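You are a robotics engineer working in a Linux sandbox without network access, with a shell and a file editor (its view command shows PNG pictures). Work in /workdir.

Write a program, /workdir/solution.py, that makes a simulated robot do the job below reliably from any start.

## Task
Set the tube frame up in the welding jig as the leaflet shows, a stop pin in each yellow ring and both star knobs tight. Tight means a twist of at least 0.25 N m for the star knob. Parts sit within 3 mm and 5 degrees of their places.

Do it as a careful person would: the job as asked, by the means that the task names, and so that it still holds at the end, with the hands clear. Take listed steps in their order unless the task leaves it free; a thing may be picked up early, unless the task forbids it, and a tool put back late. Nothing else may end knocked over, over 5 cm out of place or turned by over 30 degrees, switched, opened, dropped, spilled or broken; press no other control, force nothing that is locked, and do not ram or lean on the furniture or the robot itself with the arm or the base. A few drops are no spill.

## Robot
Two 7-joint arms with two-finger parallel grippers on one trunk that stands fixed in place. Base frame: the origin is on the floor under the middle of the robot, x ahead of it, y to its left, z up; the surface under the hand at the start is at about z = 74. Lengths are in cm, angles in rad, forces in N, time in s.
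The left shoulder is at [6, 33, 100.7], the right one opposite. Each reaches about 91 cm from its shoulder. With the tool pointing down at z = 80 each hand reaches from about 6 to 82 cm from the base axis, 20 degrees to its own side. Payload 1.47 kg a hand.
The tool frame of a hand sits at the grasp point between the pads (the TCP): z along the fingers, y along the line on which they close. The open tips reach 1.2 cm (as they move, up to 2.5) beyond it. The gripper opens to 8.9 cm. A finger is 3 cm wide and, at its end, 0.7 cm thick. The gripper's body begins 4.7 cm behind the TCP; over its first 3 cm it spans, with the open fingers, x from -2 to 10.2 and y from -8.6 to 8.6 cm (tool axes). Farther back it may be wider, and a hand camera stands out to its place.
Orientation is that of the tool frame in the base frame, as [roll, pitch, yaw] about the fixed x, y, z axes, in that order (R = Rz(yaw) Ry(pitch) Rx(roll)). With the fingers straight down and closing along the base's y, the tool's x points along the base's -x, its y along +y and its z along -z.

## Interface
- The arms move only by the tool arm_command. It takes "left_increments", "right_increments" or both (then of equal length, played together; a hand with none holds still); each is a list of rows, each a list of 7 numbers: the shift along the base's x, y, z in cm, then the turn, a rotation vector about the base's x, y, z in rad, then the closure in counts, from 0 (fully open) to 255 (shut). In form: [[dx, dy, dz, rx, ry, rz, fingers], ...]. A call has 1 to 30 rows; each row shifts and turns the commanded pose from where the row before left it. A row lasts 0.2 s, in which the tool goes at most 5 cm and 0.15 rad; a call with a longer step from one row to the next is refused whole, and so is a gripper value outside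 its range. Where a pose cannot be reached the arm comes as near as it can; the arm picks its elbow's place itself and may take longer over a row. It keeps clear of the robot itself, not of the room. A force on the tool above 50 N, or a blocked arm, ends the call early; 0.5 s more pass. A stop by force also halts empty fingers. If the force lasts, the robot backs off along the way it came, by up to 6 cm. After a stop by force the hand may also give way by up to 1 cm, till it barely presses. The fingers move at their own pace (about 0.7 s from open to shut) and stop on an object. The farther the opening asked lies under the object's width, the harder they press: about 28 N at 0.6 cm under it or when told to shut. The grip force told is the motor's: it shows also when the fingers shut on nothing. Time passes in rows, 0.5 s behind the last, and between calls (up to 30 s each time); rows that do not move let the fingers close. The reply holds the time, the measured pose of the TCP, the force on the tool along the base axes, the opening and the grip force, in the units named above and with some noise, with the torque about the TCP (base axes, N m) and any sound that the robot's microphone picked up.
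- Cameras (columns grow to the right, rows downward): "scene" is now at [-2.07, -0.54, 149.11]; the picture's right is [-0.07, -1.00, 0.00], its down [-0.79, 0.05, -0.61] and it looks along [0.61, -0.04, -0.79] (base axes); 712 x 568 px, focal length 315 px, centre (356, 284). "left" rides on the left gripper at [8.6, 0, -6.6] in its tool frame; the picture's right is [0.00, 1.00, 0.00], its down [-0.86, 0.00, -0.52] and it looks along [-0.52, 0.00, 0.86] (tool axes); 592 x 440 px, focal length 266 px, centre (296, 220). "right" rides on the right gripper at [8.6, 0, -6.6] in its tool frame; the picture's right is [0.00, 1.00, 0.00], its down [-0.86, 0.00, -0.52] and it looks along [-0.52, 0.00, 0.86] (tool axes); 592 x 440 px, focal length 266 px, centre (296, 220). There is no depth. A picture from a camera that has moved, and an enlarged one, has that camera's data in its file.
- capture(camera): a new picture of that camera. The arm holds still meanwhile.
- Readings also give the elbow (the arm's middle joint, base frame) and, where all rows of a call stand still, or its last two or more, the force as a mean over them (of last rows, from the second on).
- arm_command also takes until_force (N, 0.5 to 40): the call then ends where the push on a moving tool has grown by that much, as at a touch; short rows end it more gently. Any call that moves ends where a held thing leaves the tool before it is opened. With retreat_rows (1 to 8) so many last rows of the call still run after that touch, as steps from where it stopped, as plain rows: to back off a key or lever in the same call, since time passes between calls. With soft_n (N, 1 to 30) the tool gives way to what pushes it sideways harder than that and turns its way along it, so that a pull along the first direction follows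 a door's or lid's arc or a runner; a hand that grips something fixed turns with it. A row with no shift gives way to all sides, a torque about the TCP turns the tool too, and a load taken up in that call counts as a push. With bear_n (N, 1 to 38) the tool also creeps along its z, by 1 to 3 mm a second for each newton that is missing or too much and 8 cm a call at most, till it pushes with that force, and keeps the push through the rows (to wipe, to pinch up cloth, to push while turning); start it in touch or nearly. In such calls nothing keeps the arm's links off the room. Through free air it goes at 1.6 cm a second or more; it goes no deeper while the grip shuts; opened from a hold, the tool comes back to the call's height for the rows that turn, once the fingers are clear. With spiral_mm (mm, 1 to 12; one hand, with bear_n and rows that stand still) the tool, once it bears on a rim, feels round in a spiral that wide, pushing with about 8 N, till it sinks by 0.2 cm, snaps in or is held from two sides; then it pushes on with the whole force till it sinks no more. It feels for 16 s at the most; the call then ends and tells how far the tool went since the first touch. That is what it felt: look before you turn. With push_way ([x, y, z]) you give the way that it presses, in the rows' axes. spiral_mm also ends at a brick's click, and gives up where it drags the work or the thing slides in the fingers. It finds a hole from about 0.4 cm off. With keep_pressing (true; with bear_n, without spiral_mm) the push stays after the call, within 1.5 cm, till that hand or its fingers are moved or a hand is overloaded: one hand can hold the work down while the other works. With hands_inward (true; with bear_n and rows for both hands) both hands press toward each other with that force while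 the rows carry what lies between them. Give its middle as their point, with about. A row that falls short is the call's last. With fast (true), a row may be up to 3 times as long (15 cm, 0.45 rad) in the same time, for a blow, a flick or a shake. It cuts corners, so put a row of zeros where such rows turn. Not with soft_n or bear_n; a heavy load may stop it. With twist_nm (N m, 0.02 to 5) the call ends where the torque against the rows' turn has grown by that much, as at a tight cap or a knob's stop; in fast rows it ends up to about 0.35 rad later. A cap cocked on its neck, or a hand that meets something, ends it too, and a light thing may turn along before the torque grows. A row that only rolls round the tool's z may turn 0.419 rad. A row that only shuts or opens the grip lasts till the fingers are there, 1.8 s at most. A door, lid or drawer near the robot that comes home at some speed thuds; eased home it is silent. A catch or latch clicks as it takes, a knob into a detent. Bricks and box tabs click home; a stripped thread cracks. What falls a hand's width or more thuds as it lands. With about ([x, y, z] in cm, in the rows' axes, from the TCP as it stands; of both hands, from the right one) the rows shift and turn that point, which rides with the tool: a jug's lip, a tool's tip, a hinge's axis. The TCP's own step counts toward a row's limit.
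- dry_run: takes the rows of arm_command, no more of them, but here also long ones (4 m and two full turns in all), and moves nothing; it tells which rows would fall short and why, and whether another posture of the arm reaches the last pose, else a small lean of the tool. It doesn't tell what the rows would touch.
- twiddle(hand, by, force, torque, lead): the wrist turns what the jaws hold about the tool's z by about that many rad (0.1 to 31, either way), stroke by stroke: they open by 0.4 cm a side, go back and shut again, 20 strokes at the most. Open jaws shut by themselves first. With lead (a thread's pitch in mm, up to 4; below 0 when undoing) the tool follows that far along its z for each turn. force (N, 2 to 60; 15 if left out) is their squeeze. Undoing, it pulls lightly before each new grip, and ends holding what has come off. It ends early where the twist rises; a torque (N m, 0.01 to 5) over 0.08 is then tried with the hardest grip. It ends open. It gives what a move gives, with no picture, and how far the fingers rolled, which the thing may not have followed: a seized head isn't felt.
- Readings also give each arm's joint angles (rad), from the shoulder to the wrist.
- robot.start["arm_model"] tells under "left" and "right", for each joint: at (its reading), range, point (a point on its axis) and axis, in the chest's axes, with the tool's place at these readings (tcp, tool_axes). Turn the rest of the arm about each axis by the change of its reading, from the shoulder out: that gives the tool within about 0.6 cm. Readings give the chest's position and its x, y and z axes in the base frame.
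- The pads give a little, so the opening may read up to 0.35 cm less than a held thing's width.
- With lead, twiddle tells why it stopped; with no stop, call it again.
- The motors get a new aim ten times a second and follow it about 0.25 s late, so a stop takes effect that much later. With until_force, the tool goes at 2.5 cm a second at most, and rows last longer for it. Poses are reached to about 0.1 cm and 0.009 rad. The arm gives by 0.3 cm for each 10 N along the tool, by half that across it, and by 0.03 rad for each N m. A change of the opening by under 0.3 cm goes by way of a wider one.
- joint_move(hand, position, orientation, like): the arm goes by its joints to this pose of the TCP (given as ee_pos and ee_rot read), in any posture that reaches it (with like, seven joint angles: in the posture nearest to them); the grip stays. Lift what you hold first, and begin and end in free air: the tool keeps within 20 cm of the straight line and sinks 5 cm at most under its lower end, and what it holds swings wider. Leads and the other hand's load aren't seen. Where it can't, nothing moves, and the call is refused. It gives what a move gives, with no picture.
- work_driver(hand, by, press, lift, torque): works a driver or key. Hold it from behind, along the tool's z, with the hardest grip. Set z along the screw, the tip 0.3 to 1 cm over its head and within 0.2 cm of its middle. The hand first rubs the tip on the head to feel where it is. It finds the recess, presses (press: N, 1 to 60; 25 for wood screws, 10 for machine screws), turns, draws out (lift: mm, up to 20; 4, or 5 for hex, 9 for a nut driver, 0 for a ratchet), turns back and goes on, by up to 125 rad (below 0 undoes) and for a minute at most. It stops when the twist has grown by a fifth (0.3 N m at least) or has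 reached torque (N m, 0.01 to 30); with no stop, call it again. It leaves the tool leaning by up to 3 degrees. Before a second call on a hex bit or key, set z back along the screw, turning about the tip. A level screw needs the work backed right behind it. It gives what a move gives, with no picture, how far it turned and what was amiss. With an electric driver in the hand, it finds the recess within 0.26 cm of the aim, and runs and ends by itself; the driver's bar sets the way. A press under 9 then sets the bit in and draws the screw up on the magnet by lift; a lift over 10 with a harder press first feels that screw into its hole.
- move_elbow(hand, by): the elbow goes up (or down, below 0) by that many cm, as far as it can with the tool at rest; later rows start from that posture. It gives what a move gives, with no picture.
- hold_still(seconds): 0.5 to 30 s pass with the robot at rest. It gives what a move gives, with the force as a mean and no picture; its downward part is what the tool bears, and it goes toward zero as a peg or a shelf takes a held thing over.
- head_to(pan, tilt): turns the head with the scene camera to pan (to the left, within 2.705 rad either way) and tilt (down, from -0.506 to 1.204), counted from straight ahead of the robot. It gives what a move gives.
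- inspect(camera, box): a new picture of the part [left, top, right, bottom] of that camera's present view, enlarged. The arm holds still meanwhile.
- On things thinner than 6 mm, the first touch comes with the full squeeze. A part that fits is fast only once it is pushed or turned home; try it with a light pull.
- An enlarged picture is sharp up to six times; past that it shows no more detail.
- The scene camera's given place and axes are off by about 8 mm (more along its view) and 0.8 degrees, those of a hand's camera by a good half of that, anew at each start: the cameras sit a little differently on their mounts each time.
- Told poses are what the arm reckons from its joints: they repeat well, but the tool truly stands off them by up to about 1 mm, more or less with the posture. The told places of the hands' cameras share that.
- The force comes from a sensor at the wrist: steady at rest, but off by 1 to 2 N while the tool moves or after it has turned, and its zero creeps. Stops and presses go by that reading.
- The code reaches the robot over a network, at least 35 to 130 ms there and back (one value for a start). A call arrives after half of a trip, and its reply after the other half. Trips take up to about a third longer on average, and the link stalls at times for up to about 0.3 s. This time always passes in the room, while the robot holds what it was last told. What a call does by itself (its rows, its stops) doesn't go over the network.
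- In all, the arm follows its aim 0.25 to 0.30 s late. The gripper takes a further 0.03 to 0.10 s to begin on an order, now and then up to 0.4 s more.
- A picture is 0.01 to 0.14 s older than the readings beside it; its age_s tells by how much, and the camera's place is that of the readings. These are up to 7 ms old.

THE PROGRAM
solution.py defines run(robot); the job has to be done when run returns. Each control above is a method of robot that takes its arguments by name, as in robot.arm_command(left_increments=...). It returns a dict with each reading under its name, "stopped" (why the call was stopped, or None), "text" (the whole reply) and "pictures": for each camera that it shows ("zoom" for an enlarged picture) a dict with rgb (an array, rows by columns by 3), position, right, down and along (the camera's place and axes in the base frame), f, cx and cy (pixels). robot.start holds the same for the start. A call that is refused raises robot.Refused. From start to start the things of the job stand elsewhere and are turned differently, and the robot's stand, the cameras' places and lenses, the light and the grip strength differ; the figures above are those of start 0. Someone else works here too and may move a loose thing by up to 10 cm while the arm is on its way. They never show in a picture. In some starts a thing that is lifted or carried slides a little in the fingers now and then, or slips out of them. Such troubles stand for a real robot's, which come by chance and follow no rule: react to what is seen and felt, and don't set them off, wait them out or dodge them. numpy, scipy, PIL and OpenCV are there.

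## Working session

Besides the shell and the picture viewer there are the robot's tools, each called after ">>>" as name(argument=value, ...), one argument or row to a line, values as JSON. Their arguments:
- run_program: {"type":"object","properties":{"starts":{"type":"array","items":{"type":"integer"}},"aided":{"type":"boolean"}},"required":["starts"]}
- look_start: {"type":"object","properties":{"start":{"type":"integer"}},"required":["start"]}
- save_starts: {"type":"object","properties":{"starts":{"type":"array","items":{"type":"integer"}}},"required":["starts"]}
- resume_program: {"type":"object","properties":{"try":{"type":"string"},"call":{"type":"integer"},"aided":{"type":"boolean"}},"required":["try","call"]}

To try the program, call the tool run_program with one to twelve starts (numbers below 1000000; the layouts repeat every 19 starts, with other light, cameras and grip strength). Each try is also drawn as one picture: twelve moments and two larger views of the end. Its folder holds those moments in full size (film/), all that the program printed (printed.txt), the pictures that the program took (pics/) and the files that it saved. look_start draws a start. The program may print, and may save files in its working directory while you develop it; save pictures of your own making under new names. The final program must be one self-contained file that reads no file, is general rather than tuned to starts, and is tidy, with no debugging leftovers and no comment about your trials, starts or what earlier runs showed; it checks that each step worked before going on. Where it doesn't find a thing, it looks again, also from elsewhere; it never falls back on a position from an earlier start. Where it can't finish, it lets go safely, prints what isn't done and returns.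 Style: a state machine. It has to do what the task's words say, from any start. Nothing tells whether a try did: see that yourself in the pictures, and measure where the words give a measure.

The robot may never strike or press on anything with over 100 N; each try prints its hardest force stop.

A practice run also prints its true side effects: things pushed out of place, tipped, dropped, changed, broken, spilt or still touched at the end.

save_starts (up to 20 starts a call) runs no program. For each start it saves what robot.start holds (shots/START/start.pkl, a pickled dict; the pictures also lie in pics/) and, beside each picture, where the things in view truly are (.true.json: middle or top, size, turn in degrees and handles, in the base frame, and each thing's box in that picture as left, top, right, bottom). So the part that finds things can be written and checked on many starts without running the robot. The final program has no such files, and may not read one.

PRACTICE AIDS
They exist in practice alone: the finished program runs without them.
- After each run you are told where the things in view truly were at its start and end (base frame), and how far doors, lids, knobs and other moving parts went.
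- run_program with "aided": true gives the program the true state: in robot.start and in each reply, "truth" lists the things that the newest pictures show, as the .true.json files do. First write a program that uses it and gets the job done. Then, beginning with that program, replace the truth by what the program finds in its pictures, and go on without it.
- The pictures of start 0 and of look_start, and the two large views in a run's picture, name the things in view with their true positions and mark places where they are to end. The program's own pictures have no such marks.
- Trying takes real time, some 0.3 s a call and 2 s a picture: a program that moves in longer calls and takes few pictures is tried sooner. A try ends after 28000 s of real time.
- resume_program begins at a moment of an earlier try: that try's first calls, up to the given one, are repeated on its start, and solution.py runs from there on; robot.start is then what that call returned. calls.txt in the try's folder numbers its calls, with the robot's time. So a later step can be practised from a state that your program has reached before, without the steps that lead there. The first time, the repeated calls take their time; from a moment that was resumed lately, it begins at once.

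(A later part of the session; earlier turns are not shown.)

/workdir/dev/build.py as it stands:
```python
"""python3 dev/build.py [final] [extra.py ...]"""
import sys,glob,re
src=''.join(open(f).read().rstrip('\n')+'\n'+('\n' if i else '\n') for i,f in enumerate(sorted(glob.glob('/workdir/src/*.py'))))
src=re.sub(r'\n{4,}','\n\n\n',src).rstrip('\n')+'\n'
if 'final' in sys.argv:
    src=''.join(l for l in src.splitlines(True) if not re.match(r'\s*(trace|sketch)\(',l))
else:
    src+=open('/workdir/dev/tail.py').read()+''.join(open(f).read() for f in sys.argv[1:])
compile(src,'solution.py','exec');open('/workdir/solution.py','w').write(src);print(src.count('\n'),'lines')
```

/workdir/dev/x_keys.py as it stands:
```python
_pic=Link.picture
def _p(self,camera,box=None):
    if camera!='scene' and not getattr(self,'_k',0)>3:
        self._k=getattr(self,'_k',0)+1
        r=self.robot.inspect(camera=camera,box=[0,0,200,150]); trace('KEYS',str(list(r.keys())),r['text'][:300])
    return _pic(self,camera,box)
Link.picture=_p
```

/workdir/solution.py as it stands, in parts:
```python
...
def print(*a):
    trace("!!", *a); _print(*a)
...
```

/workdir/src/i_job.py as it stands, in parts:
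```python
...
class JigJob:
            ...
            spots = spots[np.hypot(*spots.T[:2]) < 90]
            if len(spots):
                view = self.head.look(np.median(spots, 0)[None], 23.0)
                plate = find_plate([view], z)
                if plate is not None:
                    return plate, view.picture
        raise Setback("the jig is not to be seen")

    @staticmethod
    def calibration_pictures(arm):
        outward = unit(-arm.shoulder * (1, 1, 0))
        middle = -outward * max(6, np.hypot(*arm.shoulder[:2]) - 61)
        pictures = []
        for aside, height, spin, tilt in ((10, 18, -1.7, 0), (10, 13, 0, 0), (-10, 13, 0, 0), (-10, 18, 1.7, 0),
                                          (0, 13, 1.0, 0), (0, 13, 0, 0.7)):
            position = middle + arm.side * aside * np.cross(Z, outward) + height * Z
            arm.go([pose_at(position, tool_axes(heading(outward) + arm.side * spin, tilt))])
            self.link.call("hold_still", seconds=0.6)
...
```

>>> run_program(
  starts=[16,13,14,17,12,6],
)

```text
start 16: the program ran to its end; ended at 14 s after 7 calls; force stops 0; side effects: none; picture: runs/013_start16/film.png
truly, at the start (base frame, cm): stop pin middle [42.2, 4.1, 76.0], turned 152.0 degrees; stop pin middle [76.4, 25.9, 76.0], turned 122.0 degrees; stop pin middle [34.5, 7.5, 76.0], turned -76.0 degrees; stop pin middle [33.1, 29.2, 76.0], turned -178.0 degrees; stop pin middle [43.0, 23.5, 76.0], turned 6.0 degrees; stop pin middle [69.8, 37.7, 76.0], turned 170.0 degrees; stop pin middle [35.2, 20.3, 76.0], turned 149.0 degrees; stop pin middle [64.6, 49.8, 76.0], turned 54.0 degrees; stop pin middle [87.9, 31.1, 76.0], turned 122.0 degrees; stop pin middle [44.8, 42.7, 76.0], turned -116.0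 degrees; long mitred tube middle [68.2, -24.6, 75.2], turned 0.0 degrees; short mitred tube middle [55.0, -40.1, 75.2], turned -23.0 degrees; clamp bar middle [56.2, 36.4, 74.6], turned -89.0 degrees; long mitred tube middle [64.5, -31.3, 75.2], turned 0.0 degrees; short mitred tube middle [32.5, -16.0, 75.2], turned -59.0 degrees; clamp bar middle [60.3, 43.1, 74.6], turned -89.0 degrees
truly, at the end (base frame, cm): stop pin middle [42.2, 4.1, 76.0], turned 152.0 degrees; stop pin middle [76.4, 25.9, 76.0], turned 122.0 degrees; stop pin middle [34.5, 7.5, 76.0], turned -76.0 degrees; stop pin middle [33.1, 29.2, 76.0], turned -178.0 degrees; stop pin middle [43.0, 23.5, 76.0], turned 6.0 degrees; stop pin middle [69.8, 37.7, 76.0], turned 170.0 degrees; stop pin middle [35.2, 20.3, 76.0], turned 149.0 degrees; stop pin middle [64.6, 49.8, 76.0], turned 54.0 degrees; stop pin middle [87.9, 31.1, 76.0], turned 122.0 degrees; stop pin middle [44.8, 42.7, 76.0], turned -116.0 degrees; long mitred tube middle [68.2, -24.6, 75.2], turned 0.0 degrees; short mitred tube middle [55.0, -40.1, 75.2], turned -23.0 degrees; clamp bar middle [56.2, 36.4, 74.6], turned -89.0 degrees; long mitred tube middle [64.5, -31.3, 75.2], turned 0.0 degrees; short mitred tube middle [32.5, -16.0, 75.2], turned -59.0 degrees; clamp bar middle [60.3, 43.1, 74.6], turned -89.0 degrees
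Traceback (most recent call last):
  File "solution.py", line 1871, in run
    _JOB[0].run()
    ~~~~~~~~~~~^^
  File "solution.py", line 1410, in run
    state = getattr(self, state.name.lower())()
  File "solution.py", line 1462, in calibrate
    result = calibrate(self.calibration_pictures(arm), plate, 3.0)
                       ~~~~~~~~~~~~~~~~~~~~~~~~~^^^^^
  File "solution.py", line 1500, in calibration_pictures
    self.link.call("hold_still", seconds=0.6)
    ^^^^
NameError: name 'self' is not defined

real 11 clock 14.0 moves 0

start 13: the program ran to its end; ended at 16 s after 7 calls; force stops 0; side effects: none; picture: runs/013_start13/film.png
truly, at the start (base frame, cm): stop pin middle [47.3, 5.6, 76.0], turned -85.0 degrees; stop pin middle [48.6, 43.1, 76.0], turned 127.0 degrees; stop pin middle [38.8, 16.4, 76.0], turned -101.0 degrees; stop pin middle [40.5, 22.7, 76.0], turned -125.0 degrees; stop pin middle [40.4, 10.5, 76.0], turned -140.0 degrees; stop pin middle [64.2, 22.3, 76.0], turned 34.0 degrees; stop pin middle [32.0, 23.3, 76.0], turned 1.0 degrees; stop pin middle [64.8, 47.9, 76.0], turned -6.0 degrees; stop pin middle [78.1, 10.6, 76.0], turned 153.0 degrees; stop pin middle [77.4, 46.5, 76.0], turned 72.0 degrees; long mitred tube middle [75.0, -36.6, 75.2], turned 2.0 degrees; short mitred tube middle [42.1, -2.6, 75.2], turned 90.0 degrees; clamp bar middle [58.3, 37.6, 74.6], turned -84.0 degrees; long mitred tube middle [69.2, -29.9, 75.2], turned -4.0 degrees; short mitred tube middle [60.1, -48.6, 75.2], turned 42.0 degrees; clamp bar middle [52.8, 51.9, 74.6], turned -109.0 degrees
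truly, at the end (base frame, cm): stop pin middle [47.3, 5.6, 76.0], turned -85.0 degrees; stop pin middle [48.6, 43.1, 76.0], turned 127.0 degrees; stop pin middle [38.8, 16.4, 76.0], turned -101.0 degrees; stop pin middle [40.5, 22.7, 76.0], turned -125.0 degrees; stop pin middle [40.4, 10.5, 76.0], turned -140.0 degrees; stop pin middle [64.2, 22.3, 76.0], turned 34.0 degrees; stop pin middle [32.0, 23.3, 76.0], turned 1.0 degrees; stop pin middle [64.8, 47.9, 76.0], turned -6.0 degrees; stop pin middle [78.1, 10.6, 76.0], turned 153.0 degrees; stop pin middle [77.4, 46.5, 76.0], turned 72.0 degrees; long mitred tube middle [75.0, -36.6, 75.2], turned 2.0 degrees; short mitred tube middle [42.1, -2.6, 75.2], turned 90.0 degrees; clamp bar middle [58.3, 37.6, 74.6], turned -84.0 degrees; long mitred tube middle [69.2, -29.9, 75.2], turned -4.0 degrees; short mitred tube middle [60.1, -48.6, 75.2], turned 42.0 degrees; clamp bar middle [52.8, 51.9, 74.6], turned -109.0 degrees
Traceback (most recent call last):
  File "solution.py", line 1871, in run
    _JOB[0].run()
    ~~~~~~~~~~~^^
  File "solution.py", line 1410, in run
    state = getattr(self, state.name.lower())()
  File "solution.py", line 1462, in calibrate
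    result = calibrate(self.calibration_pictures(arm), plate, 3.0)
                       ~~~~~~~~~~~~~~~~~~~~~~~~~^^^^^
  File "solution.py", line 1500, in calibration_pictures
    self.link.call("hold_still", seconds=0.6)
    ^^^^
NameError: name 'self' is not defined

real 12 clock 15.7 moves 0

start 14: the program ran to its end; ended at 14 s after 7 calls; force stops 0; side effects: none; picture: runs/013_start14/film.png
truly, at the start (base frame, cm): stop pin middle [76.9, 42.3, 76.0], turned -44.0 degrees; stop pin middle [45.8, 42.1, 76.0], turned 44.0 degrees; stop pin middle [44.4, 48.0, 76.0], turned -21.0 degrees; stop pin middle [40.5, 14.7, 76.0], turned 50.0 degrees; stop pin middle [75.6, 18.5, 76.0], turned 78.0 degrees; stop pin middle [77.4, 47.1, 76.0], turned -21.0 degrees; stop pin middle [51.5, 52.0, 76.0], turned 112.0 degrees; stop pin middle [43.6, -4.2, 76.0], turned 112.0 degrees; stop pin middle [71.9, 43.9, 76.0], turned 16.0 degrees; stop pin middle [89.6, 35.5, 76.0], turned -63.0 degrees; long mitred tube middle [62.3, -26.4, 75.2], turned 0.0 degrees; short mitred tube middle [53.5, -37.3, 75.2], turned -2.0 degrees; clamp bar middle [58.9, 37.6, 74.6], turned -100.0 degrees; long mitred tube middle [64.6, -32.0, 75.2], turned -1.0 degrees; short mitred tube middle [56.2, -49.1, 75.2], turned 32.0 degrees; clamp bar middle [59.3, 44.7, 74.6], turned -94.0 degrees
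truly, at the end (base frame, cm): stop pin middle [76.9, 42.3, 76.0], turned -44.0 degrees; stop pin middle [45.8, 42.1, 76.0], turned 44.0 degrees; stop pin middle [44.4, 48.0, 76.0], turned -21.0 degrees; stop pin middle [40.5, 14.7, 76.0], turned 50.0 degrees; stop pin middle [75.6, 18.5, 76.0], turned 78.0 degrees; stop pin middle [77.4, 47.1, 76.0], turned -21.0 degrees; stop pin middle [51.5, 52.0, 76.0], turned 112.0 degrees; stop pin middle [43.6, -4.2, 76.0], turned 112.0 degrees; stop pin middle [71.9, 43.9, 76.0], turned 16.0 degrees; stop pin middle [89.6, 35.5, 76.0], turned -63.0 degrees; long mitred tube middle [62.3, -26.4, 75.2], turned 0.0 degrees; short mitred tube middle [53.5, -37.3, 75.2], turned -2.0 degrees; clamp bar middle [58.9, 37.6, 74.6], turned -100.0 degrees; long mitred tube middle [64.6, -32.0, 75.2], turned -1.0 degrees; short mitred tube middle [56.2, -49.1, 75.2], turned 32.0 degrees; clamp bar middle [59.3, 44.7, 74.6], turned -94.0 degrees
Traceback (most recent call last):
  File "solution.py", line 1871, in run
    _JOB[0].run()
    ~~~~~~~~~~~^^
  File "solution.py", line 1410, in run
    state = getattr(self, state.name.lower())()
  File "solution.py", line 1462, in calibrate
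    result = calibrate(self.calibration_pictures(arm), plate, 3.0)
                       ~~~~~~~~~~~~~~~~~~~~~~~~~^^^^^
  File "solution.py", line 1500, in calibration_pictures
    self.link.call("hold_still", seconds=0.6)
    ^^^^
NameError: name 'self' is not defined

real 10 clock 14.1 moves 0

start 17: the program ran to its end; ended at 15 s after 7 calls; force stops 0; side effects: none; picture: runs/013_start17/film.png
truly, at the start (base frame, cm): stop pin middle [41.6, -7.4, 76.0], turned -84.0 degrees; stop pin middle [37.7, 21.3, 76.0], turned -100.0 degrees; stop pin middle [47.5, -5.5, 76.0], turned -91.0 degrees; stop pin middle [40.0, 1.8, 76.0], turned -173.0 degrees; stop pin middle [44.3, 11.2, 76.0], turned 165.0 degrees; stop pin middle [86.7, 30.4, 76.0], turned 116.0 degrees; stop pin middle [72.7, 15.9, 76.0], turned -79.0 degrees; stop pin middle [43.3, 26.4, 76.0], turned 83.0 degrees; stop pin middle [59.8, 16.2, 76.0], turned -75.0 degrees; stop pin middle [39.4, 11.4, 76.0], turned -107.0 degrees; long mitred tube middle [61.5, -31.3, 75.2], turned -1.0 degrees; short mitred tube middle [36.7, -49.4, 75.2], turned -145.0 degrees; clamp bar middle [54.2, 48.0, 74.6], turned -80.0 degrees; long mitred tube middle [65.0, -35.8, 75.2], turned 0.0 degrees; short mitred tube middle [66.1, -56.3, 75.2], turned -173.0 degrees; clamp bar middle [53.5, 37.5, 74.6], turned 96.0 degrees
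truly, at the end (base frame, cm): stop pin middle [41.6, -7.4, 76.0], turned -84.0 degrees; stop pin middle [37.7, 21.3, 76.0], turned -100.0 degrees; stop pin middle [47.5, -5.5, 76.0], turned -91.0 degrees; stop pin middle [40.0, 1.8, 76.0], turned -173.0 degrees; stop pin middle [44.3, 11.2, 76.0], turned 165.0 degrees; stop pin middle [86.7, 30.4, 76.0], turned 116.0 degrees; stop pin middle [72.7, 15.9, 76.0], turned -79.0 degrees; stop pin middle [43.3, 26.4, 76.0], turned 83.0 degrees; stop pin middle [59.8, 16.2, 76.0], turned -75.0 degrees; stop pin middle [39.4, 11.4, 76.0], turned -107.0 degrees; long mitred tube middle [61.5, -31.3, 75.2], turned -1.0 degrees; short mitred tube middle [36.7, -49.4, 75.2], turned -145.0 degrees; clamp bar middle [54.2, 48.0, 74.6], turned -80.0 degrees; long mitred tube middle [65.0, -35.8, 75.2], turned 0.0 degrees; short mitred tube middle [66.1, -56.3, 75.2], turned -173.0 degrees; clamp bar middle [53.5, 37.5, 74.6], turned 96.0 degrees
Traceback (most recent call last):
  File "solution.py", line 1871, in run
    _JOB[0].run()
    ~~~~~~~~~~~^^
  File "solution.py", line 1410, in run
    state = getattr(self, state.name.lower())()
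  File "solution.py", line 1462, in calibrate
    result = calibrate(self.calibration_pictures(arm), plate, 3.0)
                       ~~~~~~~~~~~~~~~~~~~~~~~~~^^^^^
  File "solution.py", line 1500, in calibration_pictures
    self.link.call("hold_still", seconds=0.6)
    ^^^^
NameError: name 'self' is not defined

real 13 clock 15.4 moves 0

start 12: the program ran to its end; ended at 16 s after 7 calls; force stops 0; side effects: none; picture: runs/013_start12/film.png
truly, at the start (base frame, cm): stop pin middle [41.6, 34.7, 76.0], turned -107.0 degrees; stop pin middle [44.9, 10.0, 76.0], turned -12.0 degrees; stop pin middle [37.0, 15.4, 76.0], turned -171.0 degrees; stop pin middle [42.7, 21.8, 76.0], turned -139.0 degrees; stop pin middle [51.5, 11.2, 76.0], turned 163.0 degrees; stop pin middle [47.1, -10.9, 76.0], turned -68.0 degrees; stop pin middle [40.3, -11.6, 76.0], turned 155.0 degrees; stop pin middle [76.6, 31.9, 76.0], turned 175.0 degrees; stop pin middle [70.2, 30.7, 76.0], turned 162.0 degrees; stop pin middle [77.1, 20.8, 76.0], turned -109.0 degrees; long mitred tube middle [54.2, -36.1, 75.2], turned 0.0 degrees; short mitred tube middle [69.4, -62.9, 75.2], turned -44.0 degrees; clamp bar middle [56.3, 27.5, 74.6], turned -81.0 degrees; long mitred tube middle [62.6, -41.7, 75.2], turned 1.0 degrees; short mitred tube middle [54.0, -47.8, 75.2], turned 180.0 degrees; clamp bar middle [55.1, 37.2, 74.6], turned 90.0 degrees
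truly, at the end (base frame, cm): stop pin middle [41.6, 34.7, 76.0], turned -107.0 degrees; stop pin middle [44.9, 10.0, 76.0], turned -12.0 degrees; stop pin middle [37.0, 15.4, 76.0], turned -171.0 degrees; stop pin middle [42.7, 21.8, 76.0], turned -139.0 degrees; stop pin middle [51.5, 11.2, 76.0], turned 163.0 degrees; stop pin middle [47.1, -10.9, 76.0], turned -68.0 degrees; stop pin middle [40.3, -11.6, 76.0], turned 155.0 degrees; stop pin middle [76.6, 31.9, 76.0], turned 175.0 degrees; stop pin middle [70.2, 30.7, 76.0], turned 162.0 degrees; stop pin middle [77.1, 20.8, 76.0], turned -109.0 degrees; long mitred tube middle [54.2, -36.1, 75.2], turned 0.0 degrees; short mitred tube middle [69.4, -62.9, 75.2], turned -44.0 degrees; clamp bar middle [56.3, 27.5, 74.6], turned -81.0 degrees; long mitred tube middle [62.6, -41.7, 75.2], turned 1.0 degrees; short mitred tube middle [54.0, -47.8, 75.2], turned 180.0 degrees; clamp bar middle [55.1, 37.2, 74.6], turned 90.0 degrees
Traceback (most recent call last):
  File "solution.py", line 1871, in run
    _JOB[0].run()
    ~~~~~~~~~~~^^
  File "solution.py", line 1410, in run
    state = getattr(self, state.name.lower())()
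  File "solution.py", line 1462, in calibrate
    result = calibrate(self.calibration_pictures(arm), plate, 3.0)
                       ~~~~~~~~~~~~~~~~~~~~~~~~~^^^^^
  File "solution.py", line 1500, in calibration_pictures
    self.link.call("hold_still", seconds=0.6)
    ^^^^
NameError: name 'self' is not defined

real 13 clock 15.9 moves 0

start 6: the program ran to its end; ended at 16 s after 9 calls; force stops 0; side effects: none; picture: runs/013_start6/film.png
truly, at the start (base frame, cm): stop pin middle [39.5, 16.4, 76.0], turned 30.0 degrees; stop pin middle [45.0, -1.9, 76.0], turned -98.0 degrees; stop pin middle [39.0, 10.1, 76.0], turned -22.0 degrees; stop pin middle [43.5, 5.8, 76.0], turned 15.0 degrees; stop pin middle [37.8, 27.4, 76.0], turned 177.0 degrees; stop pin middle [75.7, -5.6, 76.0], turned -135.0 degrees; stop pin middle [89.5, 26.9, 76.0], turned -65.0 degrees; stop pin middle [43.3, 25.2, 76.0], turned -127.0 degrees; stop pin middle [73.3, 37.2, 76.0], turned 60.0 degrees; stop pin middle [78.1, 20.9, 76.0], turned -90.0 degrees; long mitred tube middle [70.9, -30.4, 75.2], turned 179.0 degrees; short mitred tube middle [57.0, -42.1, 75.2], turned 0.0 degrees; clamp bar middle [61.3, 31.9, 74.6], turned -86.0 degrees; long mitred tube middle [59.9, -37.3, 75.2], turned 0.0 degrees; short mitred tube middle [50.8, -48.2, 75.2], turned -9.0 degrees; clamp bar middle [58.8, 46.0, 74.6], turned 92.0 degrees
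truly, at the end (base frame, cm): stop pin middle [39.5, 16.4, 76.0], turned 30.0 degrees; stop pin middle [45.0, -1.9, 76.0], turned -98.0 degrees; stop pin middle [39.0, 10.1, 76.0], turned -22.0 degrees; stop pin middle [43.5, 5.8, 76.0], turned 15.0 degrees; stop pin middle [37.8, 27.4, 76.0], turned 177.0 degrees; stop pin middle [75.7, -5.6, 76.0], turned -135.0 degrees; stop pin middle [89.5, 26.9, 76.0], turned -65.0 degrees; stop pin middle [43.3, 25.2, 76.0], turned -127.0 degrees; stop pin middle [73.3, 37.2, 76.0], turned 60.0 degrees; stop pin middle [78.1, 20.9, 76.0], turned -90.0 degrees; long mitred tube middle [70.9, -30.4, 75.2], turned 179.0 degrees; short mitred tube middle [57.0, -42.1, 75.2], turned 0.0 degrees; clamp bar middle [61.3, 31.9, 74.6], turned -86.0 degrees; long mitred tube middle [59.9, -37.3, 75.2], turned 0.0 degrees; short mitred tube middle [50.8, -48.2, 75.2], turned -9.0 degrees; clamp bar middle [58.8, 46.0, 74.6], turned 92.0 degrees
Traceback (most recent call last):
  File "solution.py", line 1871, in run
    _JOB[0].run()
    ~~~~~~~~~~~^^
  File "solution.py", line 1410, in run
    state = getattr(self, state.name.lower())()
  File "solution.py", line 1462, in calibrate
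    result = calibrate(self.calibration_pictures(arm), plate, 3.0)
                       ~~~~~~~~~~~~~~~~~~~~~~~~~^^^^^
  File "solution.py", line 1500, in calibration_pictures
    self.link.call("hold_still", seconds=0.6)
    ^^^^
NameError: name 'self' is not defined

real 14 clock 16.0 moves 0
```

```bash
cd /workdir && python3 - <<'E'
p='src/i_job.py';s=open(p).read()
s=s.replace('''    @staticmethod
    def calibration_pictures(arm):''','''    def calibration_pictures(self, arm):''')
open(p,'w').write(s)
p='dev/build.py';s=open(p).read()
s+='''
import dis,builtins,os,ast
os.chdir('/tmp');G={'__name__':'__main__'};code=compile(src,'solution.py','exec');exec(code,G)
def walk(c):
    for i in dis.get_instructions(c):
        if i.opname=='LOAD_GLOBAL' and i.argval not in G and not hasattr(builtins,i.argval): print('UNDEFINED',i.argval,c.co_name,i.positions.lineno)
    for k in c.co_consts:
        if hasattr(k,'co_code'): walk(k)
walk(code)
tree=ast.parse(src)
defined={n.name for n in ast.walk(tree) if isinstance(n,(ast.FunctionDef,ast.ClassDef))}|{n.attr for n in ast.walk(tree) if isinstance(n,ast.Attribute) and isinstance(n.ctx,ast.Store)}|{n.id for c in ast.walk(tree) if isinstance(c,ast.ClassDef) for b in c.body if not isinstance(b,ast.FunctionDef) for n in ast.walk(b) if isinstance(n,ast.Name)}
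import numpy,cv2,itertools,time,pickle,traceback,io
from scipy.spatial.transform import Rotation
known=set().union(*map(dir,(numpy,numpy.ndarray,numpy.linalg,numpy.random,numpy.random.Generator,cv2,itertools,Rotation,list,dict,set,str,time,pickle,traceback,io.StringIO)))|{'equations','vertices','fun','x','start','Refused','inspect'}
for n in ast.walk(tree):
    if isinstance(n,ast.Attribute) and n.attr not in defined|known: print('ATTR?',n.attr,n.lineno)
'''
open(p,'w').write(s)
E
python3 dev/build.py dev/x_keys.py
```

```text
1880 lines
```

>>> run_program(
  starts=[16,13,14,17],
)

```text
start 16: the program ran to its end; ended at 1432 s after 625 calls; force stops 0; side effects: none; picture: runs/014_start16/film.png
truly, at the start (base frame, cm): stop pin middle [42.2, 4.1, 76.0], turned 152.0 degrees; stop pin middle [76.4, 25.9, 76.0], turned 122.0 degrees; stop pin middle [34.5, 7.5, 76.0], turned -76.0 degrees; stop pin middle [33.1, 29.2, 76.0], turned -178.0 degrees; stop pin middle [43.0, 23.5, 76.0], turned 6.0 degrees; stop pin middle [69.8, 37.7, 76.0], turned 170.0 degrees; stop pin middle [35.2, 20.3, 76.0], turned 149.0 degrees; stop pin middle [64.6, 49.8, 76.0], turned 54.0 degrees; stop pin middle [87.9, 31.1, 76.0], turned 122.0 degrees; stop pin middle [44.8, 42.7, 76.0], turned -116.0 degrees; long mitred tube middle [68.2, -24.6, 75.2], turned 0.0 degrees; short mitred tube middle [55.0, -40.1, 75.2], turned -23.0 degrees; clamp bar middle [56.2, 36.4, 74.6], turned -89.0 degrees; long mitred tube middle [64.5, -31.3, 75.2], turned 0.0 degrees; short mitred tube middle [32.5, -16.0, 75.2], turned -59.0 degrees; clamp bar middle [60.3, 43.1, 74.6], turned -89.0 degrees
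truly, at the end (base frame, cm): stop pin middle [66.5, -18.0, 77.0], turned 116.0 degrees; stop pin middle [71.5, 12.0, 77.0], turned 109.0 degrees; stop pin middle [56.5, 17.1, 77.0], turned -50.0 degrees; stop pin middle [51.5, 12.0, 77.0], turned 169.0 degrees; stop pin middle [51.5, -13.0, 77.0], turned 123.0 degrees; stop pin middle [61.5, -3.0, 77.0], turned 164.0 degrees; stop pin middle [66.5, 17.1, 77.0], turned 19.0 degrees; stop pin middle [56.5, -18.0, 77.0], turned 79.0 degrees; stop pin middle [61.5, 2.1, 77.0], turned 164.0 degrees; long mitred tube middle [54.0, -0.4, 78.4], turned -90.0 degrees; short mitred tube middle [61.5, -15.4, 78.4], turned 0.0 degrees; clamp bar middle [61.5, 7.0, 80.3], turned -90.0 degrees; long mitred tube middle [69.0, -0.4, 78.4], turned 90.0 degrees; short mitred tube middle [61.5, 14.6, 78.4], turned 180.0 degrees; clamp bar middle [61.6, -8.0, 80.3], turned -90.0 degrees; square-cut tube middle [61.5, -0.4, 78.4], turned 0.0 degrees
grip: the stop pin is no longer in the fingers
carry: the right arm was stopped: stopped in row 9 (right hand): the held thing left the tool; the commanded pose is now the measured one
real 1471 clock 1431.0 moves 26

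start 13: the program ran to its end; ended at 1585 s after 759 calls; force stops 0; side effects: none; picture: runs/014_start13/film.png
truly, at the start (base frame, cm): stop pin middle [47.3, 5.6, 76.0], turned -85.0 degrees; stop pin middle [48.6, 43.1, 76.0], turned 127.0 degrees; stop pin middle [38.8, 16.4, 76.0], turned -101.0 degrees; stop pin middle [40.5, 22.7, 76.0], turned -125.0 degrees; stop pin middle [40.4, 10.5, 76.0], turned -140.0 degrees; stop pin middle [64.2, 22.3, 76.0], turned 34.0 degrees; stop pin middle [32.0, 23.3, 76.0], turned 1.0 degrees; stop pin middle [64.8, 47.9, 76.0], turned -6.0 degrees; stop pin middle [78.1, 10.6, 76.0], turned 153.0 degrees; stop pin middle [77.4, 46.5, 76.0], turned 72.0 degrees; long mitred tube middle [75.0, -36.6, 75.2], turned 2.0 degrees; short mitred tube middle [42.1, -2.6, 75.2], turned 90.0 degrees; clamp bar middle [58.3, 37.6, 74.6], turned -84.0 degrees; long mitred tube middle [69.2, -29.9, 75.2], turned -4.0 degrees; short mitred tube middle [60.1, -48.6, 75.2], turned 42.0 degrees; clamp bar middle [52.8, 51.9, 74.6], turned -109.0 degrees
truly, at the end (base frame, cm): stop pin middle [51.5, 12.0, 77.0], turned 80.0 degrees; stop pin middle [56.5, 17.1, 77.0], turned -43.0 degrees; stop pin middle [56.5, -18.0, 77.0], turned -173.0 degrees; stop pin middle [66.5, 17.0, 77.0], turned -117.0 degrees; stop pin middle [61.5, 2.0, 77.0], turned 63.0 degrees; stop pin middle [66.5, -18.0, 77.0], turned -36.0 degrees; stop pin middle [51.5, -13.0, 77.0], turned -66.0 degrees; stop pin middle [61.5, -3.0, 77.0], turned 11.0 degrees; long mitred tube middle [69.0, -0.5, 78.4], turned 90.0 degrees; short mitred tube middle [61.6, 14.6, 78.4], turned 180.0 degrees; clamp bar middle [61.5, 7.0, 80.3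], turned -90.0 degrees; long mitred tube middle [54.0, -0.5, 78.4], turned -90.0 degrees; short mitred tube middle [61.5, -15.5, 78.4], turned 0.0 degrees; clamp bar middle [61.5, -8.0, 80.3], turned -90.0 degrees; square-cut tube middle [61.5, -0.5, 78.4], turned 0.0 degrees; star knob middle [61.5, -8.0, 82.1], turned -37.0 degrees
tighten: the star knob is not screwed down
tighten: the star knob is not screwed down
Not done: 1 x star knob not in place
real 1539 clock 1584.7 moves 22

start 14: the program ran to its end; ended at 1309 s after 584 calls; force stops 0; side effects: none; picture: runs/014_start14/film.png
truly, at the start (base frame, cm): stop pin middle [76.9, 42.3, 76.0], turned -44.0 degrees; stop pin middle [45.8, 42.1, 76.0], turned 44.0 degrees; stop pin middle [44.4, 48.0, 76.0], turned -21.0 degrees; stop pin middle [40.5, 14.7, 76.0], turned 50.0 degrees; stop pin middle [75.6, 18.5, 76.0], turned 78.0 degrees; stop pin middle [77.4, 47.1, 76.0], turned -21.0 degrees; stop pin middle [51.5, 52.0, 76.0], turned 112.0 degrees; stop pin middle [43.6, -4.2, 76.0], turned 112.0 degrees; stop pin middle [71.9, 43.9, 76.0], turned 16.0 degrees; stop pin middle [89.6, 35.5, 76.0], turned -63.0 degrees; long mitred tube middle [62.3, -26.4, 75.2], turned 0.0 degrees; short mitred tube middle [53.5, -37.3, 75.2], turned -2.0 degrees; clamp bar middle [58.9, 37.6, 74.6], turned -100.0 degrees; long mitred tube middle [64.6, -32.0, 75.2], turned -1.0 degrees; short mitred tube middle [56.2, -49.1, 75.2], turned 32.0 degrees; clamp bar middle [59.3, 44.7, 74.6], turned -94.0 degrees
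truly, at the end (base frame, cm): stop pin middle [66.5, 17.0, 77.0], turned -159.0 degrees; stop pin middle [56.5, 17.1, 77.0], turned 73.0 degrees; stop pin middle [61.5, 2.0, 77.0], turned -107.0 degrees; stop pin middle [66.5, -18.0, 77.0], turned 10.0 degrees; stop pin middle [61.5, -3.0, 77.0], turned 1.0 degrees; stop pin middle [51.5, -13.0, 77.0], turned 34.0 degrees; stop pin middle [51.5, 12.0, 77.0], turned 4.0 degrees; stop pin middle [56.5, -18.0, 77.0], turned -101.0 degrees; long mitred tube middle [53.9, -0.5, 78.4], turned -90.0 degrees; short mitred tube middle [61.5, -15.5, 78.4], turned 0.0 degrees; clamp bar middle [61.4, -7.9, 80.3], turned -90.0 degrees; long mitred tube middle [69.0, -0.4, 78.4], turned 90.0 degrees; short mitred tube middle [61.6, 14.6, 78.4], turned 180.0 degrees; clamp bar middle [61.5, 7.0, 80.3], turned -90.0 degrees; square-cut tube middle [61.5, -0.5, 78.4], turned 0.0 degrees; star knob middle [61.5, -8.0, 82.1], turned 30.0 degrees
carry: the left arm was stopped: stopped in row 9 (left hand): the held thing left the tool; the commanded pose is now the measured one
real 1345 clock 1308.6 moves 25

start 17: the program ran to its end; ended at 2942 s after 1651 calls; force stops 0; side effects: none; picture: runs/014_start17/film.png
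truly, at the start (base frame, cm): stop pin middle [41.6, -7.4, 76.0], turned -84.0 degrees; stop pin middle [37.7, 21.3, 76.0], turned -100.0 degrees; stop pin middle [47.5, -5.5, 76.0], turned -91.0 degrees; stop pin middle [40.0, 1.8, 76.0], turned -173.0 degrees; stop pin middle [44.3, 11.2, 76.0], turned 165.0 degrees; stop pin middle [86.7, 30.4, 76.0], turned 116.0 degrees; stop pin middle [72.7, 15.9, 76.0], turned -79.0 degrees; stop pin middle [43.3, 26.4, 76.0], turned 83.0 degrees; stop pin middle [59.8, 16.2, 76.0], turned -75.0 degrees; stop pin middle [39.4, 11.4, 76.0], turned -107.0 degrees; long mitred tube middle [61.5, -31.3, 75.2], turned -1.0 degrees; short mitred tube middle [36.7, -49.4, 75.2], turned -145.0 degrees; clamp bar middle [54.2, 48.0, 74.6], turned -80.0 degrees; long mitred tube middle [65.0, -35.8, 75.2], turned 0.0 degrees; short mitred tube middle [66.1, -56.3, 75.2], turned -173.0 degrees; clamp bar middle [53.5, 37.5, 74.6], turned 96.0 degrees
truly, at the end (base frame, cm): stop pin middle [66.5, -23.0, 77.0], turned -101.0 degrees; stop pin middle [56.5, -23.0, 77.0], turned -153.0 degrees; stop pin middle [51.5, 7.1, 77.0], turned -122.0 degrees; stop pin middle [51.5, -18.0, 77.0], turned -125.0 degrees; stop pin middle [61.5, -8.0, 77.0], turned -79.0 degrees; stop pin middle [61.5, -2.9, 77.0], turned 27.0 degrees; stop pin middle [56.5, 12.1, 77.0], turned -18.0 degrees; stop pin middle [66.5, 12.1, 77.0], turned -92.0 degrees; long mitred tube middle [53.9, -5.5, 78.4], turned -90.0 degrees; short mitred tube middle [61.5, -20.5, 78.4], turned 0.0 degrees; clamp bar middle [61.5, 2.1, 80.3], turned -90.0 degrees; long mitred tube middle [69.0, -5.4, 78.4], turned 90.0 degrees; short mitred tube middle [61.5, 9.5,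 78.4], turned 180.0 degrees; clamp bar middle [61.5, -13.0, 80.3], turned 90.0 degrees; square-cut tube middle [61.5, -5.4, 78.4], turned 0.0 degrees; star knob middle [61.5, -13.0, 82.9], turned -144.0 degrees
grip: the fingers shut to 0.0 cm, which is not the stop pin
carry: the left arm was stopped: stopped in row 9 (left hand): the held thing left the tool; the commanded pose is now the measured one
grip: the left arm was stopped: stopped in row 7 (left hand): the held thing left the tool; the commanded pose is now the measured one
carry: the right arm was stopped: stopped in row 9 (right hand): the held thing left the tool; the commanded pose is now the measured one
grip: the left arm was stopped: stopped in row 7 (left hand): the held thing left the tool; the commanded pose is now the measured one
tighten: the star knob is not screwed down
Not done: 1 x star knob not in place
Not done: star knob not tight
real 3195 clock 2942.0 moves 66
```

View /workdir/runs/014_start16/film.png

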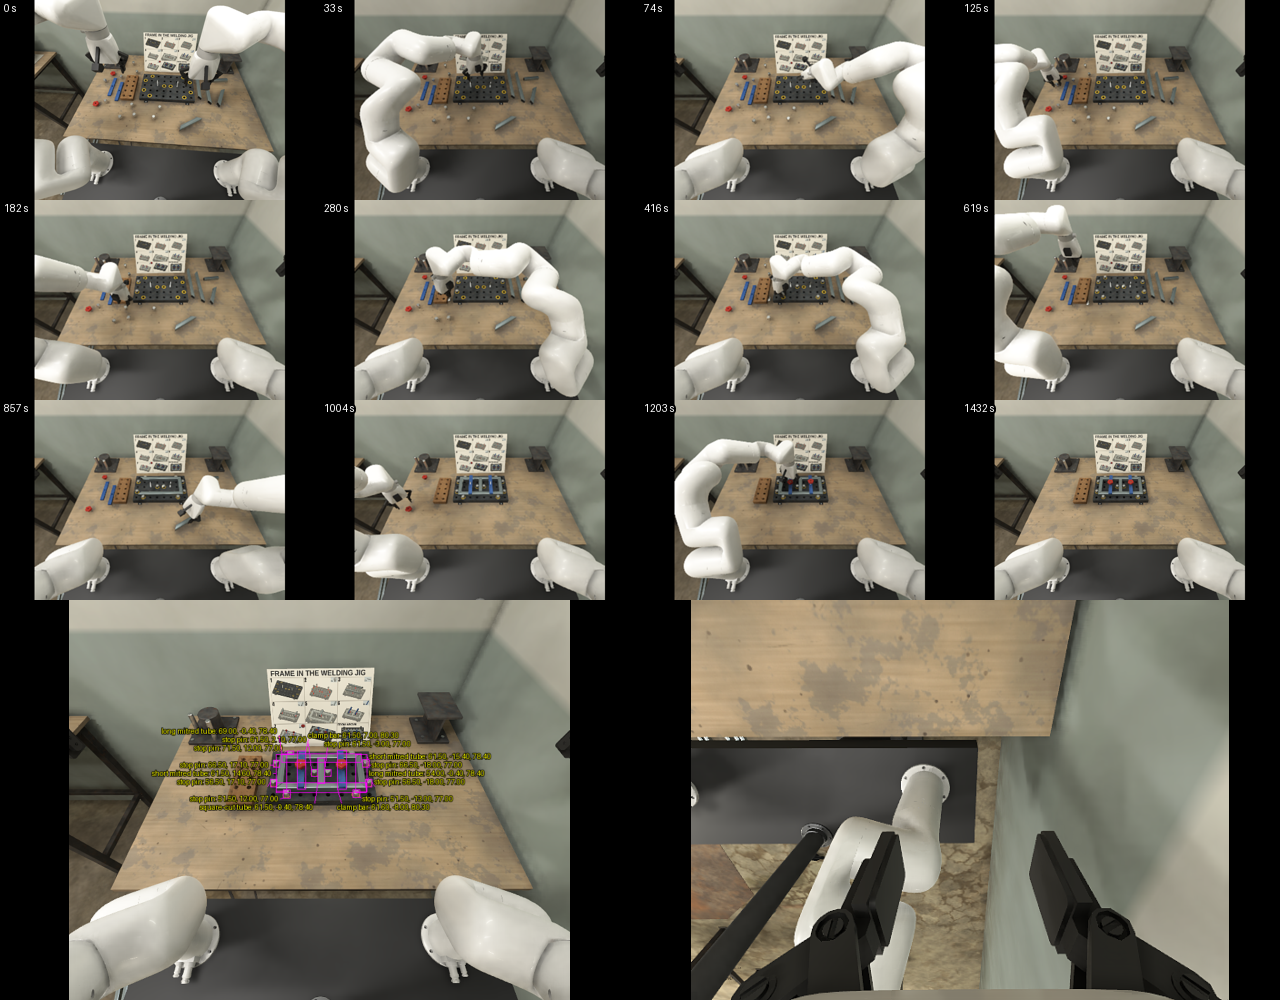

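```bash
cd /workdir; grep -h KEYS runs/014_start16/trace.txt | head -1 | cut -c1-700; grep -h "^calibrate" runs/014*/trace.txt; grep -v -E "^(travel|joints|settled|sketch|==|KEYS|kept|hold|jig|found)" runs/014_start16/trace.txt | sed -n '5,200p' | cut -c1-170 | grep -v -E "^(grip|width|stopped)" 
```

```text
KEYS ['stopped', 'text', '2.93 times; it has an f, cx and cy of its own', 'pictures'] 2.93 times; it has an f, cx and cy of its own
calibrate 36 [-0.02 0.49 -0.62 -0.00 0.01 -0.00 -2.61 -0.42 -0.04 -0.01] 0.12 [61.48 -0.49 77.21] -0.04
calibrate 35 [0.52 -0.07 0.12 -0.00 -0.01 -0.01 -2.57 -0.45 -0.02 -0.01] 0.12 [61.52 -0.51 77.23] -0.05
calibrate 10 [-0.05 -0.10 -1.71 0.02 -0.00 -0.01 0.00 -0.00 -0.00 0.00] 0.02 [61.50 -0.50 77.22] -0.05
calibrate 35 [0.29 -0.18 -0.54 -0.00 0.00 0.00 0.96 -0.92 -0.07 -0.01] 0.13 [61.39 -0.58 77.18] -0.09
calibrate 36 [-0.17 -0.22 0.12 0.00 0.01 0.00 1.08 -0.88 -0.06 -0.00] 0.28 [61.51 -0.54 77.19] 0.09
calibrate 10 [0.32 -0.20 -0.86 -0.00 -0.01 -0.00 -0.00 0.00 -0.00 0.00] 0.02 [61.45 -0.56 77.19] 0.00
calibrate 37 [-0.11 -0.70 0.05 -0.00 -0.00 0.00 -4.30 -0.02 -0.03 0.00] 0.13 [61.42 -0.57 77.22] -0.04
calibrate 36 [-0.40 0.25 -0.29 0.00 -0.00 -0.00 -4.24 0.09 -0.11 0.00] 0.21 [61.48 -0.46 77.14] -0.03
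calibrate 10 [-0.19 0.45 0.71 0.03 -0.00 -0.00 0.00 -0.00 0.00 0.00] 0.02 [61.45 -0.51 77.18] -0.03
calibrate 36 [0.04 -0.63 0.89 0.00 -0.01 -0.01 -0.90 2.32 -0.23 0.00] 0.40 [61.42 -5.44 77.02] 0.22
calibrate 36 [-0.11 -0.41 0.55 -0.00 0.00 0.00 -0.80 2.24 0.01 -0.00] 0.14 [61.51 -5.52 77.26] -0.10
calibrate 10 [-0.35 0.05 0.64 0.01 0.02 0.00 -0.00 -0.00 0.00 -0.00] 0.02 [61.47 -5.48 77.14] 0.06
examined [0.01 -0.07 0.00 0.00 0.00 0.00] 0.67 1.00
lowered stop pin 0 stay 0.48 left -0.04 [0.00 -0.30 -0.90] [0.03 -0.02 0.44 -0.28 0.37 0.00]
rests stop pin [0.04 -0.02 0.02 0.00 0.00 0.00] 0.77 1.58
move stop pin left 0.00 True [-27.04 7.95 -1.10] [0.00 0.00 1.00] to [-5.00 17.50 0.70] [0.00 0.00 1.00]
examined [-0.01 0.07 0.00 0.00 0.00 0.00] 0.64 1.00
lowered stop pin 0 stay 0.75 left -0.07 [0.20 0.10 -0.80] [0.05 -0.01 0.69 -0.10 0.12 -0.00]
rests stop pin [0.05 -0.01 0.02 0.00 0.00 0.00] 0.77 1.56
move stop pin left 0.00 True [-18.52 23.95 -1.10] [0.00 0.00 1.00] to [-10.00 12.50 0.70] [0.00 0.00 1.00]
examined [0.01 -0.01 0.00 0.00 0.00 0.00] 0.64 1.00
!! grip: the stop pin is no longer in the fingers
move stop pin right 0.30 True [-19.35 4.54 -1.10] [0.00 0.00 1.00] to [5.00 -17.50 0.70] [0.00 0.00 1.00]
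examined [-0.02 -0.07 0.00 0.00 0.00 0.00] 0.60 1.00
lowered stop pin 0 stay 0.59 left 0.01 [0.60 0.30 -0.30] [0.05 -0.01 0.60 -0.18 0.14 -0.00]
rests stop pin [0.04 -0.02 0.02 0.00 0.00 0.00] 0.74 1.59
move stop pin right 0.01 True [-28.45 29.68 -1.10] [0.00 0.00 1.00] to [-10.00 12.50 0.70] [0.00 0.00 1.00]
examined [-0.01 -0.06 0.00 0.00 0.00 0.00] 0.66 1.00
!! carry: the right arm was stopped: stopped in row 9 (right hand): the held thing left the tool; the commanded pose is now the measured one
move stop pin left 0.30 True [8.40 38.17 -1.10] [0.00 0.00 1.00] to [-10.00 -12.50 0.70] [0.00 0.00 1.00]
examined [-0.03 -0.03 0.00 0.00 0.00 0.00] 0.69 1.00
lowered stop pin 0 stay 0.68 left 0.03 [-0.10 0.20 -0.80] [0.03 -0.05 0.71 -0.06 0.34 -0.00]
rests stop pin [-0.00 0.01 0.01 0.00 0.00 0.00] 0.78 1.55
move stop pin left 0.06 True [-16.70 43.17 -1.10] [0.00 0.00 1.00] to [0.00 2.50 0.70] [0.00 0.00 1.00]
examined [0.03 -0.01 0.00 0.00 0.00 0.00] 0.75 1.00
lowered stop pin 0 stay 0.82 left 0.04 [0.30 -2.80 -0.20] [-0.01 -0.06 0.86 -0.17 0.28 -0.00]
rests stop pin [0.02 -0.02 0.01 0.00 0.00 0.00] 0.73 1.38
move stop pin right 0.30 True [-27.14 28.47 -1.10] [0.00 0.00 1.00] to [-10.00 12.50 0.70] [0.00 0.00 1.00]
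examined [-0.04 -0.05 0.00 0.00 0.00 0.00] 0.64 1.00
lowered stop pin 0 stay 0.67 left 0.03 [-0.20 0.20 -0.30] [-0.02 -0.03 0.70 -0.07 -0.05 -0.06]
rests stop pin [0.01 0.01 0.02 0.00 0.00 0.00] 0.74 1.53
move stop pin right 0.07 True [-26.28 20.75 -1.10] [0.00 0.00 1.00] to [-0.00 -2.50 0.70] [0.00 0.00 1.00]
examined [-0.03 -0.04 0.00 0.00 0.00 0.00] 0.69 1.00
lowered stop pin 0 stay 0.78 left -0.05 [-0.30 -0.50 -0.70] [0.01 0.03 0.73 -0.14 0.30 -0.00]
rests stop pin [-0.01 0.00 0.01 0.00 0.00 0.00] 0.72 1.39
move stop pin left 0.84 True [15.00 26.38 -1.10] [0.00 0.00 1.00] to [10.00 12.50 0.70] [0.00 0.00 1.00]
examined [-0.04 -0.03 0.00 0.00 0.00 0.00] 0.62 1.00
lowered stop pin 0 stay 0.72 left -0.01 [0.50 0.20 -1.00] [0.01 0.01 0.71 -0.18 -0.03 0.04]
rests stop pin [0.01 -0.02 0.02 0.00 0.00 0.00] 0.70 1.62
move stop pin left 2.46 True [26.49 31.54 -1.10] [0.00 0.00 1.00] to [-5.00 -17.50 0.70] [0.00 -0.00 1.00]
examined [-0.00 -0.03 0.00 0.00 0.00 0.00] 0.61 1.00
lowered stop pin 0 stay 0.89 left 0.01 [-0.60 0.10 -1.00] [0.02 -0.05 0.90 0.16 -0.03 0.36]
rests stop pin [-0.04 -0.04 0.06 0.00 0.00 0.00] 0.78 1.28
examined [0.10 0.01 0.08 0.05 -0.33 0.33] 0.54 1.48
move stop pin left 12.43 False [-13.79 23.43 -2.06] [-1.00 0.01 0.00] to [-20.00 0.00 -1.27] [-0.71 0.71 0.00]
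examined [0.06 0.04 0.08 -0.02 -1.29 0.27] 0.57 1.64
lowered stop pin 0 stay -0.20 left 0.19 [-0.30 0.50 0.90] [0.04 -0.00 0.19 0.00 -0.09 0.22]
move stop pin right 9.11 False [-20.00 -0.00 -2.07] [-0.71 0.71 0.00] to [-18.00 7.00 -1.10] [0.00 -0.00 1.00]
examined [-0.08 0.04 0.03 -0.20 -0.20 0.15] 0.64 2.00
lowered stop pin 0 stay -0.20 left 0.13 [-0.20 -0.50 0.00] [0.10 0.04 0.13 -0.21 -0.20 -0.05]
move stop pin right 0.11 True [-18.00 7.00 -1.10] [0.00 0.00 1.00] to [10.00 -12.50 0.70] [-0.00 0.00 1.00]
examined [0.16 0.09 0.00 0.00 0.00 0.00] 0.59 1.00
lowered stop pin 0 stay 0.69 left 0.02 [0.00 0.40 -1.00] [-0.03 0.01 0.71 -0.02 -0.26 0.00]
rests stop pin [0.00 -0.02 0.02 0.00 0.00 0.00] 0.72 1.59
move long tube right 1.10 True [2.98 -30.83 -2.00] [0.00 0.00 1.00] to [7.50 0.00 1.15] [-0.00 -0.00 1.00]
examined [-0.03 0.03 0.00 0.00 0.00 -0.03] 0.65 0.79
lowered long tube 0 stay -0.09 left 0.06 [0.00 0.30 -2.10] [0.02 0.01 0.06 -0.10 -0.32 0.15]
rests long tube [0.03 0.01 0.08 -0.00 0.00 0.23] 0.63 1.71
move long tube right 1.55 True [6.69 -24.19 -2.00] [0.00 0.00 1.00] to [-7.50 0.00 1.15] [0.00 0.00 1.00]
examined [-0.08 0.01 0.00 0.00 0.00 0.06] 0.69 0.78
lowered long tube 0 stay -0.17 left 0.08 [-0.80 0.00 1.00] [0.02 0.14 0.08 0.06 0.01 0.32]
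rests long tube [-0.02 0.10 0.07 0.00 0.00 0.38] 0.83 1.66
move short tube right 0.32 True [-6.52 -39.60 -2.00] [0.00 0.00 1.00] to [0.00 -15.00 1.15] [0.00 0.00 1.00]
examined [0.04 -0.04 0.00 0.00 0.00 0.07] 0.74 1.00
lowered short tube 0 stay -0.12 left 0.03 [0.60 -0.20 0.00] [0.02 0.06 0.03 -0.03 0.08 -0.03]
rests short tube [-0.02 0.05 -0.08 0.00 0.00 -0.06] 0.83 1.18
move short tube right 1.57 True [-29.01 -15.53 -2.00] [0.00 0.00 1.00] to [-0.00 15.00 1.15] [-0.00 0.00 1.00]
examined [0.05 0.01 0.00 0.00 0.00 0.02] 0.75 1.00
lowered short tube 0 stay -0.10 left 0.03 [0.60 0.40 0.40] [0.04 0.06 0.03 0.22 0.12 -0.04]
rests short tube [-0.00 0.07 0.02 -0.00 0.00 -0.04] 0.74 1.35
move cross tube right 1.64 True [11.08 -42.42 -2.00] [0.00 0.00 1.00] to [0.00 -0.00 1.15] [0.00 0.00 1.00]
examined [0.01 0.05 0.00 0.00 0.00 0.03] 0.79 1.00
lowered cross tube 0 stay -0.15 left 0.03 [0.60 0.40 1.90] [0.04 0.04 0.03 0.23 0.01 0.18]
rests cross tube [0.00 0.08 -0.00 0.00 0.00 0.22] 0.79 1.40
move clamp bar left 0.88 True [-1.19 43.54 -2.65] [0.00 0.00 1.00] to [0.00 -7.50 3.00] [-0.00 0.00 1.00]
examined [0.03 0.02 0.00 0.00 0.00 0.06] 0.81 1.00
lowered clamp bar 0 stay -0.20 left 0.11 [-1.20 0.30 -1.10] [0.06 0.02 0.11 -0.24 -0.32 -0.27]
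rests clamp bar [0.08 -0.02 0.05 -0.00 -0.00 -0.20] 0.69 1.58
move clamp bar left 8.29 True [-5.33 36.89 -2.65] [0.00 0.00 1.00] to [-0.00 7.50 3.00] [0.00 0.00 1.00]
examined [0.00 -0.04 0.00 0.00 0.00 0.05] 0.82 1.00
lowered clamp bar 0 stay 0.09 left 0.08 [0.20 0.40 -4.20] [0.03 -0.05 0.18 -0.33 0.24 0.04]
rests clamp bar [0.04 -0.05 0.03 0.00 0.00 0.11] 0.71 1.92
move star knob left 0.01 True [-18.79 49.88 -1.50] [0.00 0.00 1.00] to [0.00 7.50 6.10] [0.00 0.00 1.00]
examined [-0.05 -0.06 0.00 0.00 0.00 -0.68] 0.75 1.00
lowered star knob 0 stay -0.20 left 0.06 [0.20 -0.20 -0.10] [-0.02 0.00 0.06 -0.03 -0.10 -0.00]
rests star knob [0.02 -0.00 0.13 -0.00 0.00 -0.27] 0.70 1.99
move star knob left 0.37 True [12.52 46.84 -1.50] [0.00 0.00 1.00] to [0.00 -7.50 6.10] [-0.00 -0.00 1.00]
examined [-0.05 -0.09 0.00 0.00 0.00 0.10] 0.76 1.00
lowered star knob 0 stay -0.20 left 0.05 [0.60 -0.10 0.10] [0.02 0.06 0.05 -0.10 0.32 0.02]
rests star knob [-0.01 0.01 0.10 -0.00 0.00 0.54] 0.69 1.85
twiddle None 19.02 [-0.02 7.48 7.57] [0.14 -0.02 0.01]
twiddle None 15.71 [-0.01 7.49 7.33] [0.12 0.03 0.01]
twiddle the twist at the wrist rose to the torque asked for 3.18 [-0.01 7.50 7.35] [-0.02 0.00 0.00]
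tightened [0.01 -0.00 0.10 0.00 -0.00 0.52] 0.67
twiddle None 18.68 [0.02 -7.52 7.28] [0.11 0.22 0.03]
twiddle None 15.71 [0.07 -7.49 7.04] [0.08 0.16 0.02]
twiddle the twist at the wrist rose to the torque asked for 3.60 [0.07 -7.46 6.98] [0.02 -0.02 -0.01]
tightened [0.01 -0.00 0.09 0.00 -0.00 -0.62] 0.52
```

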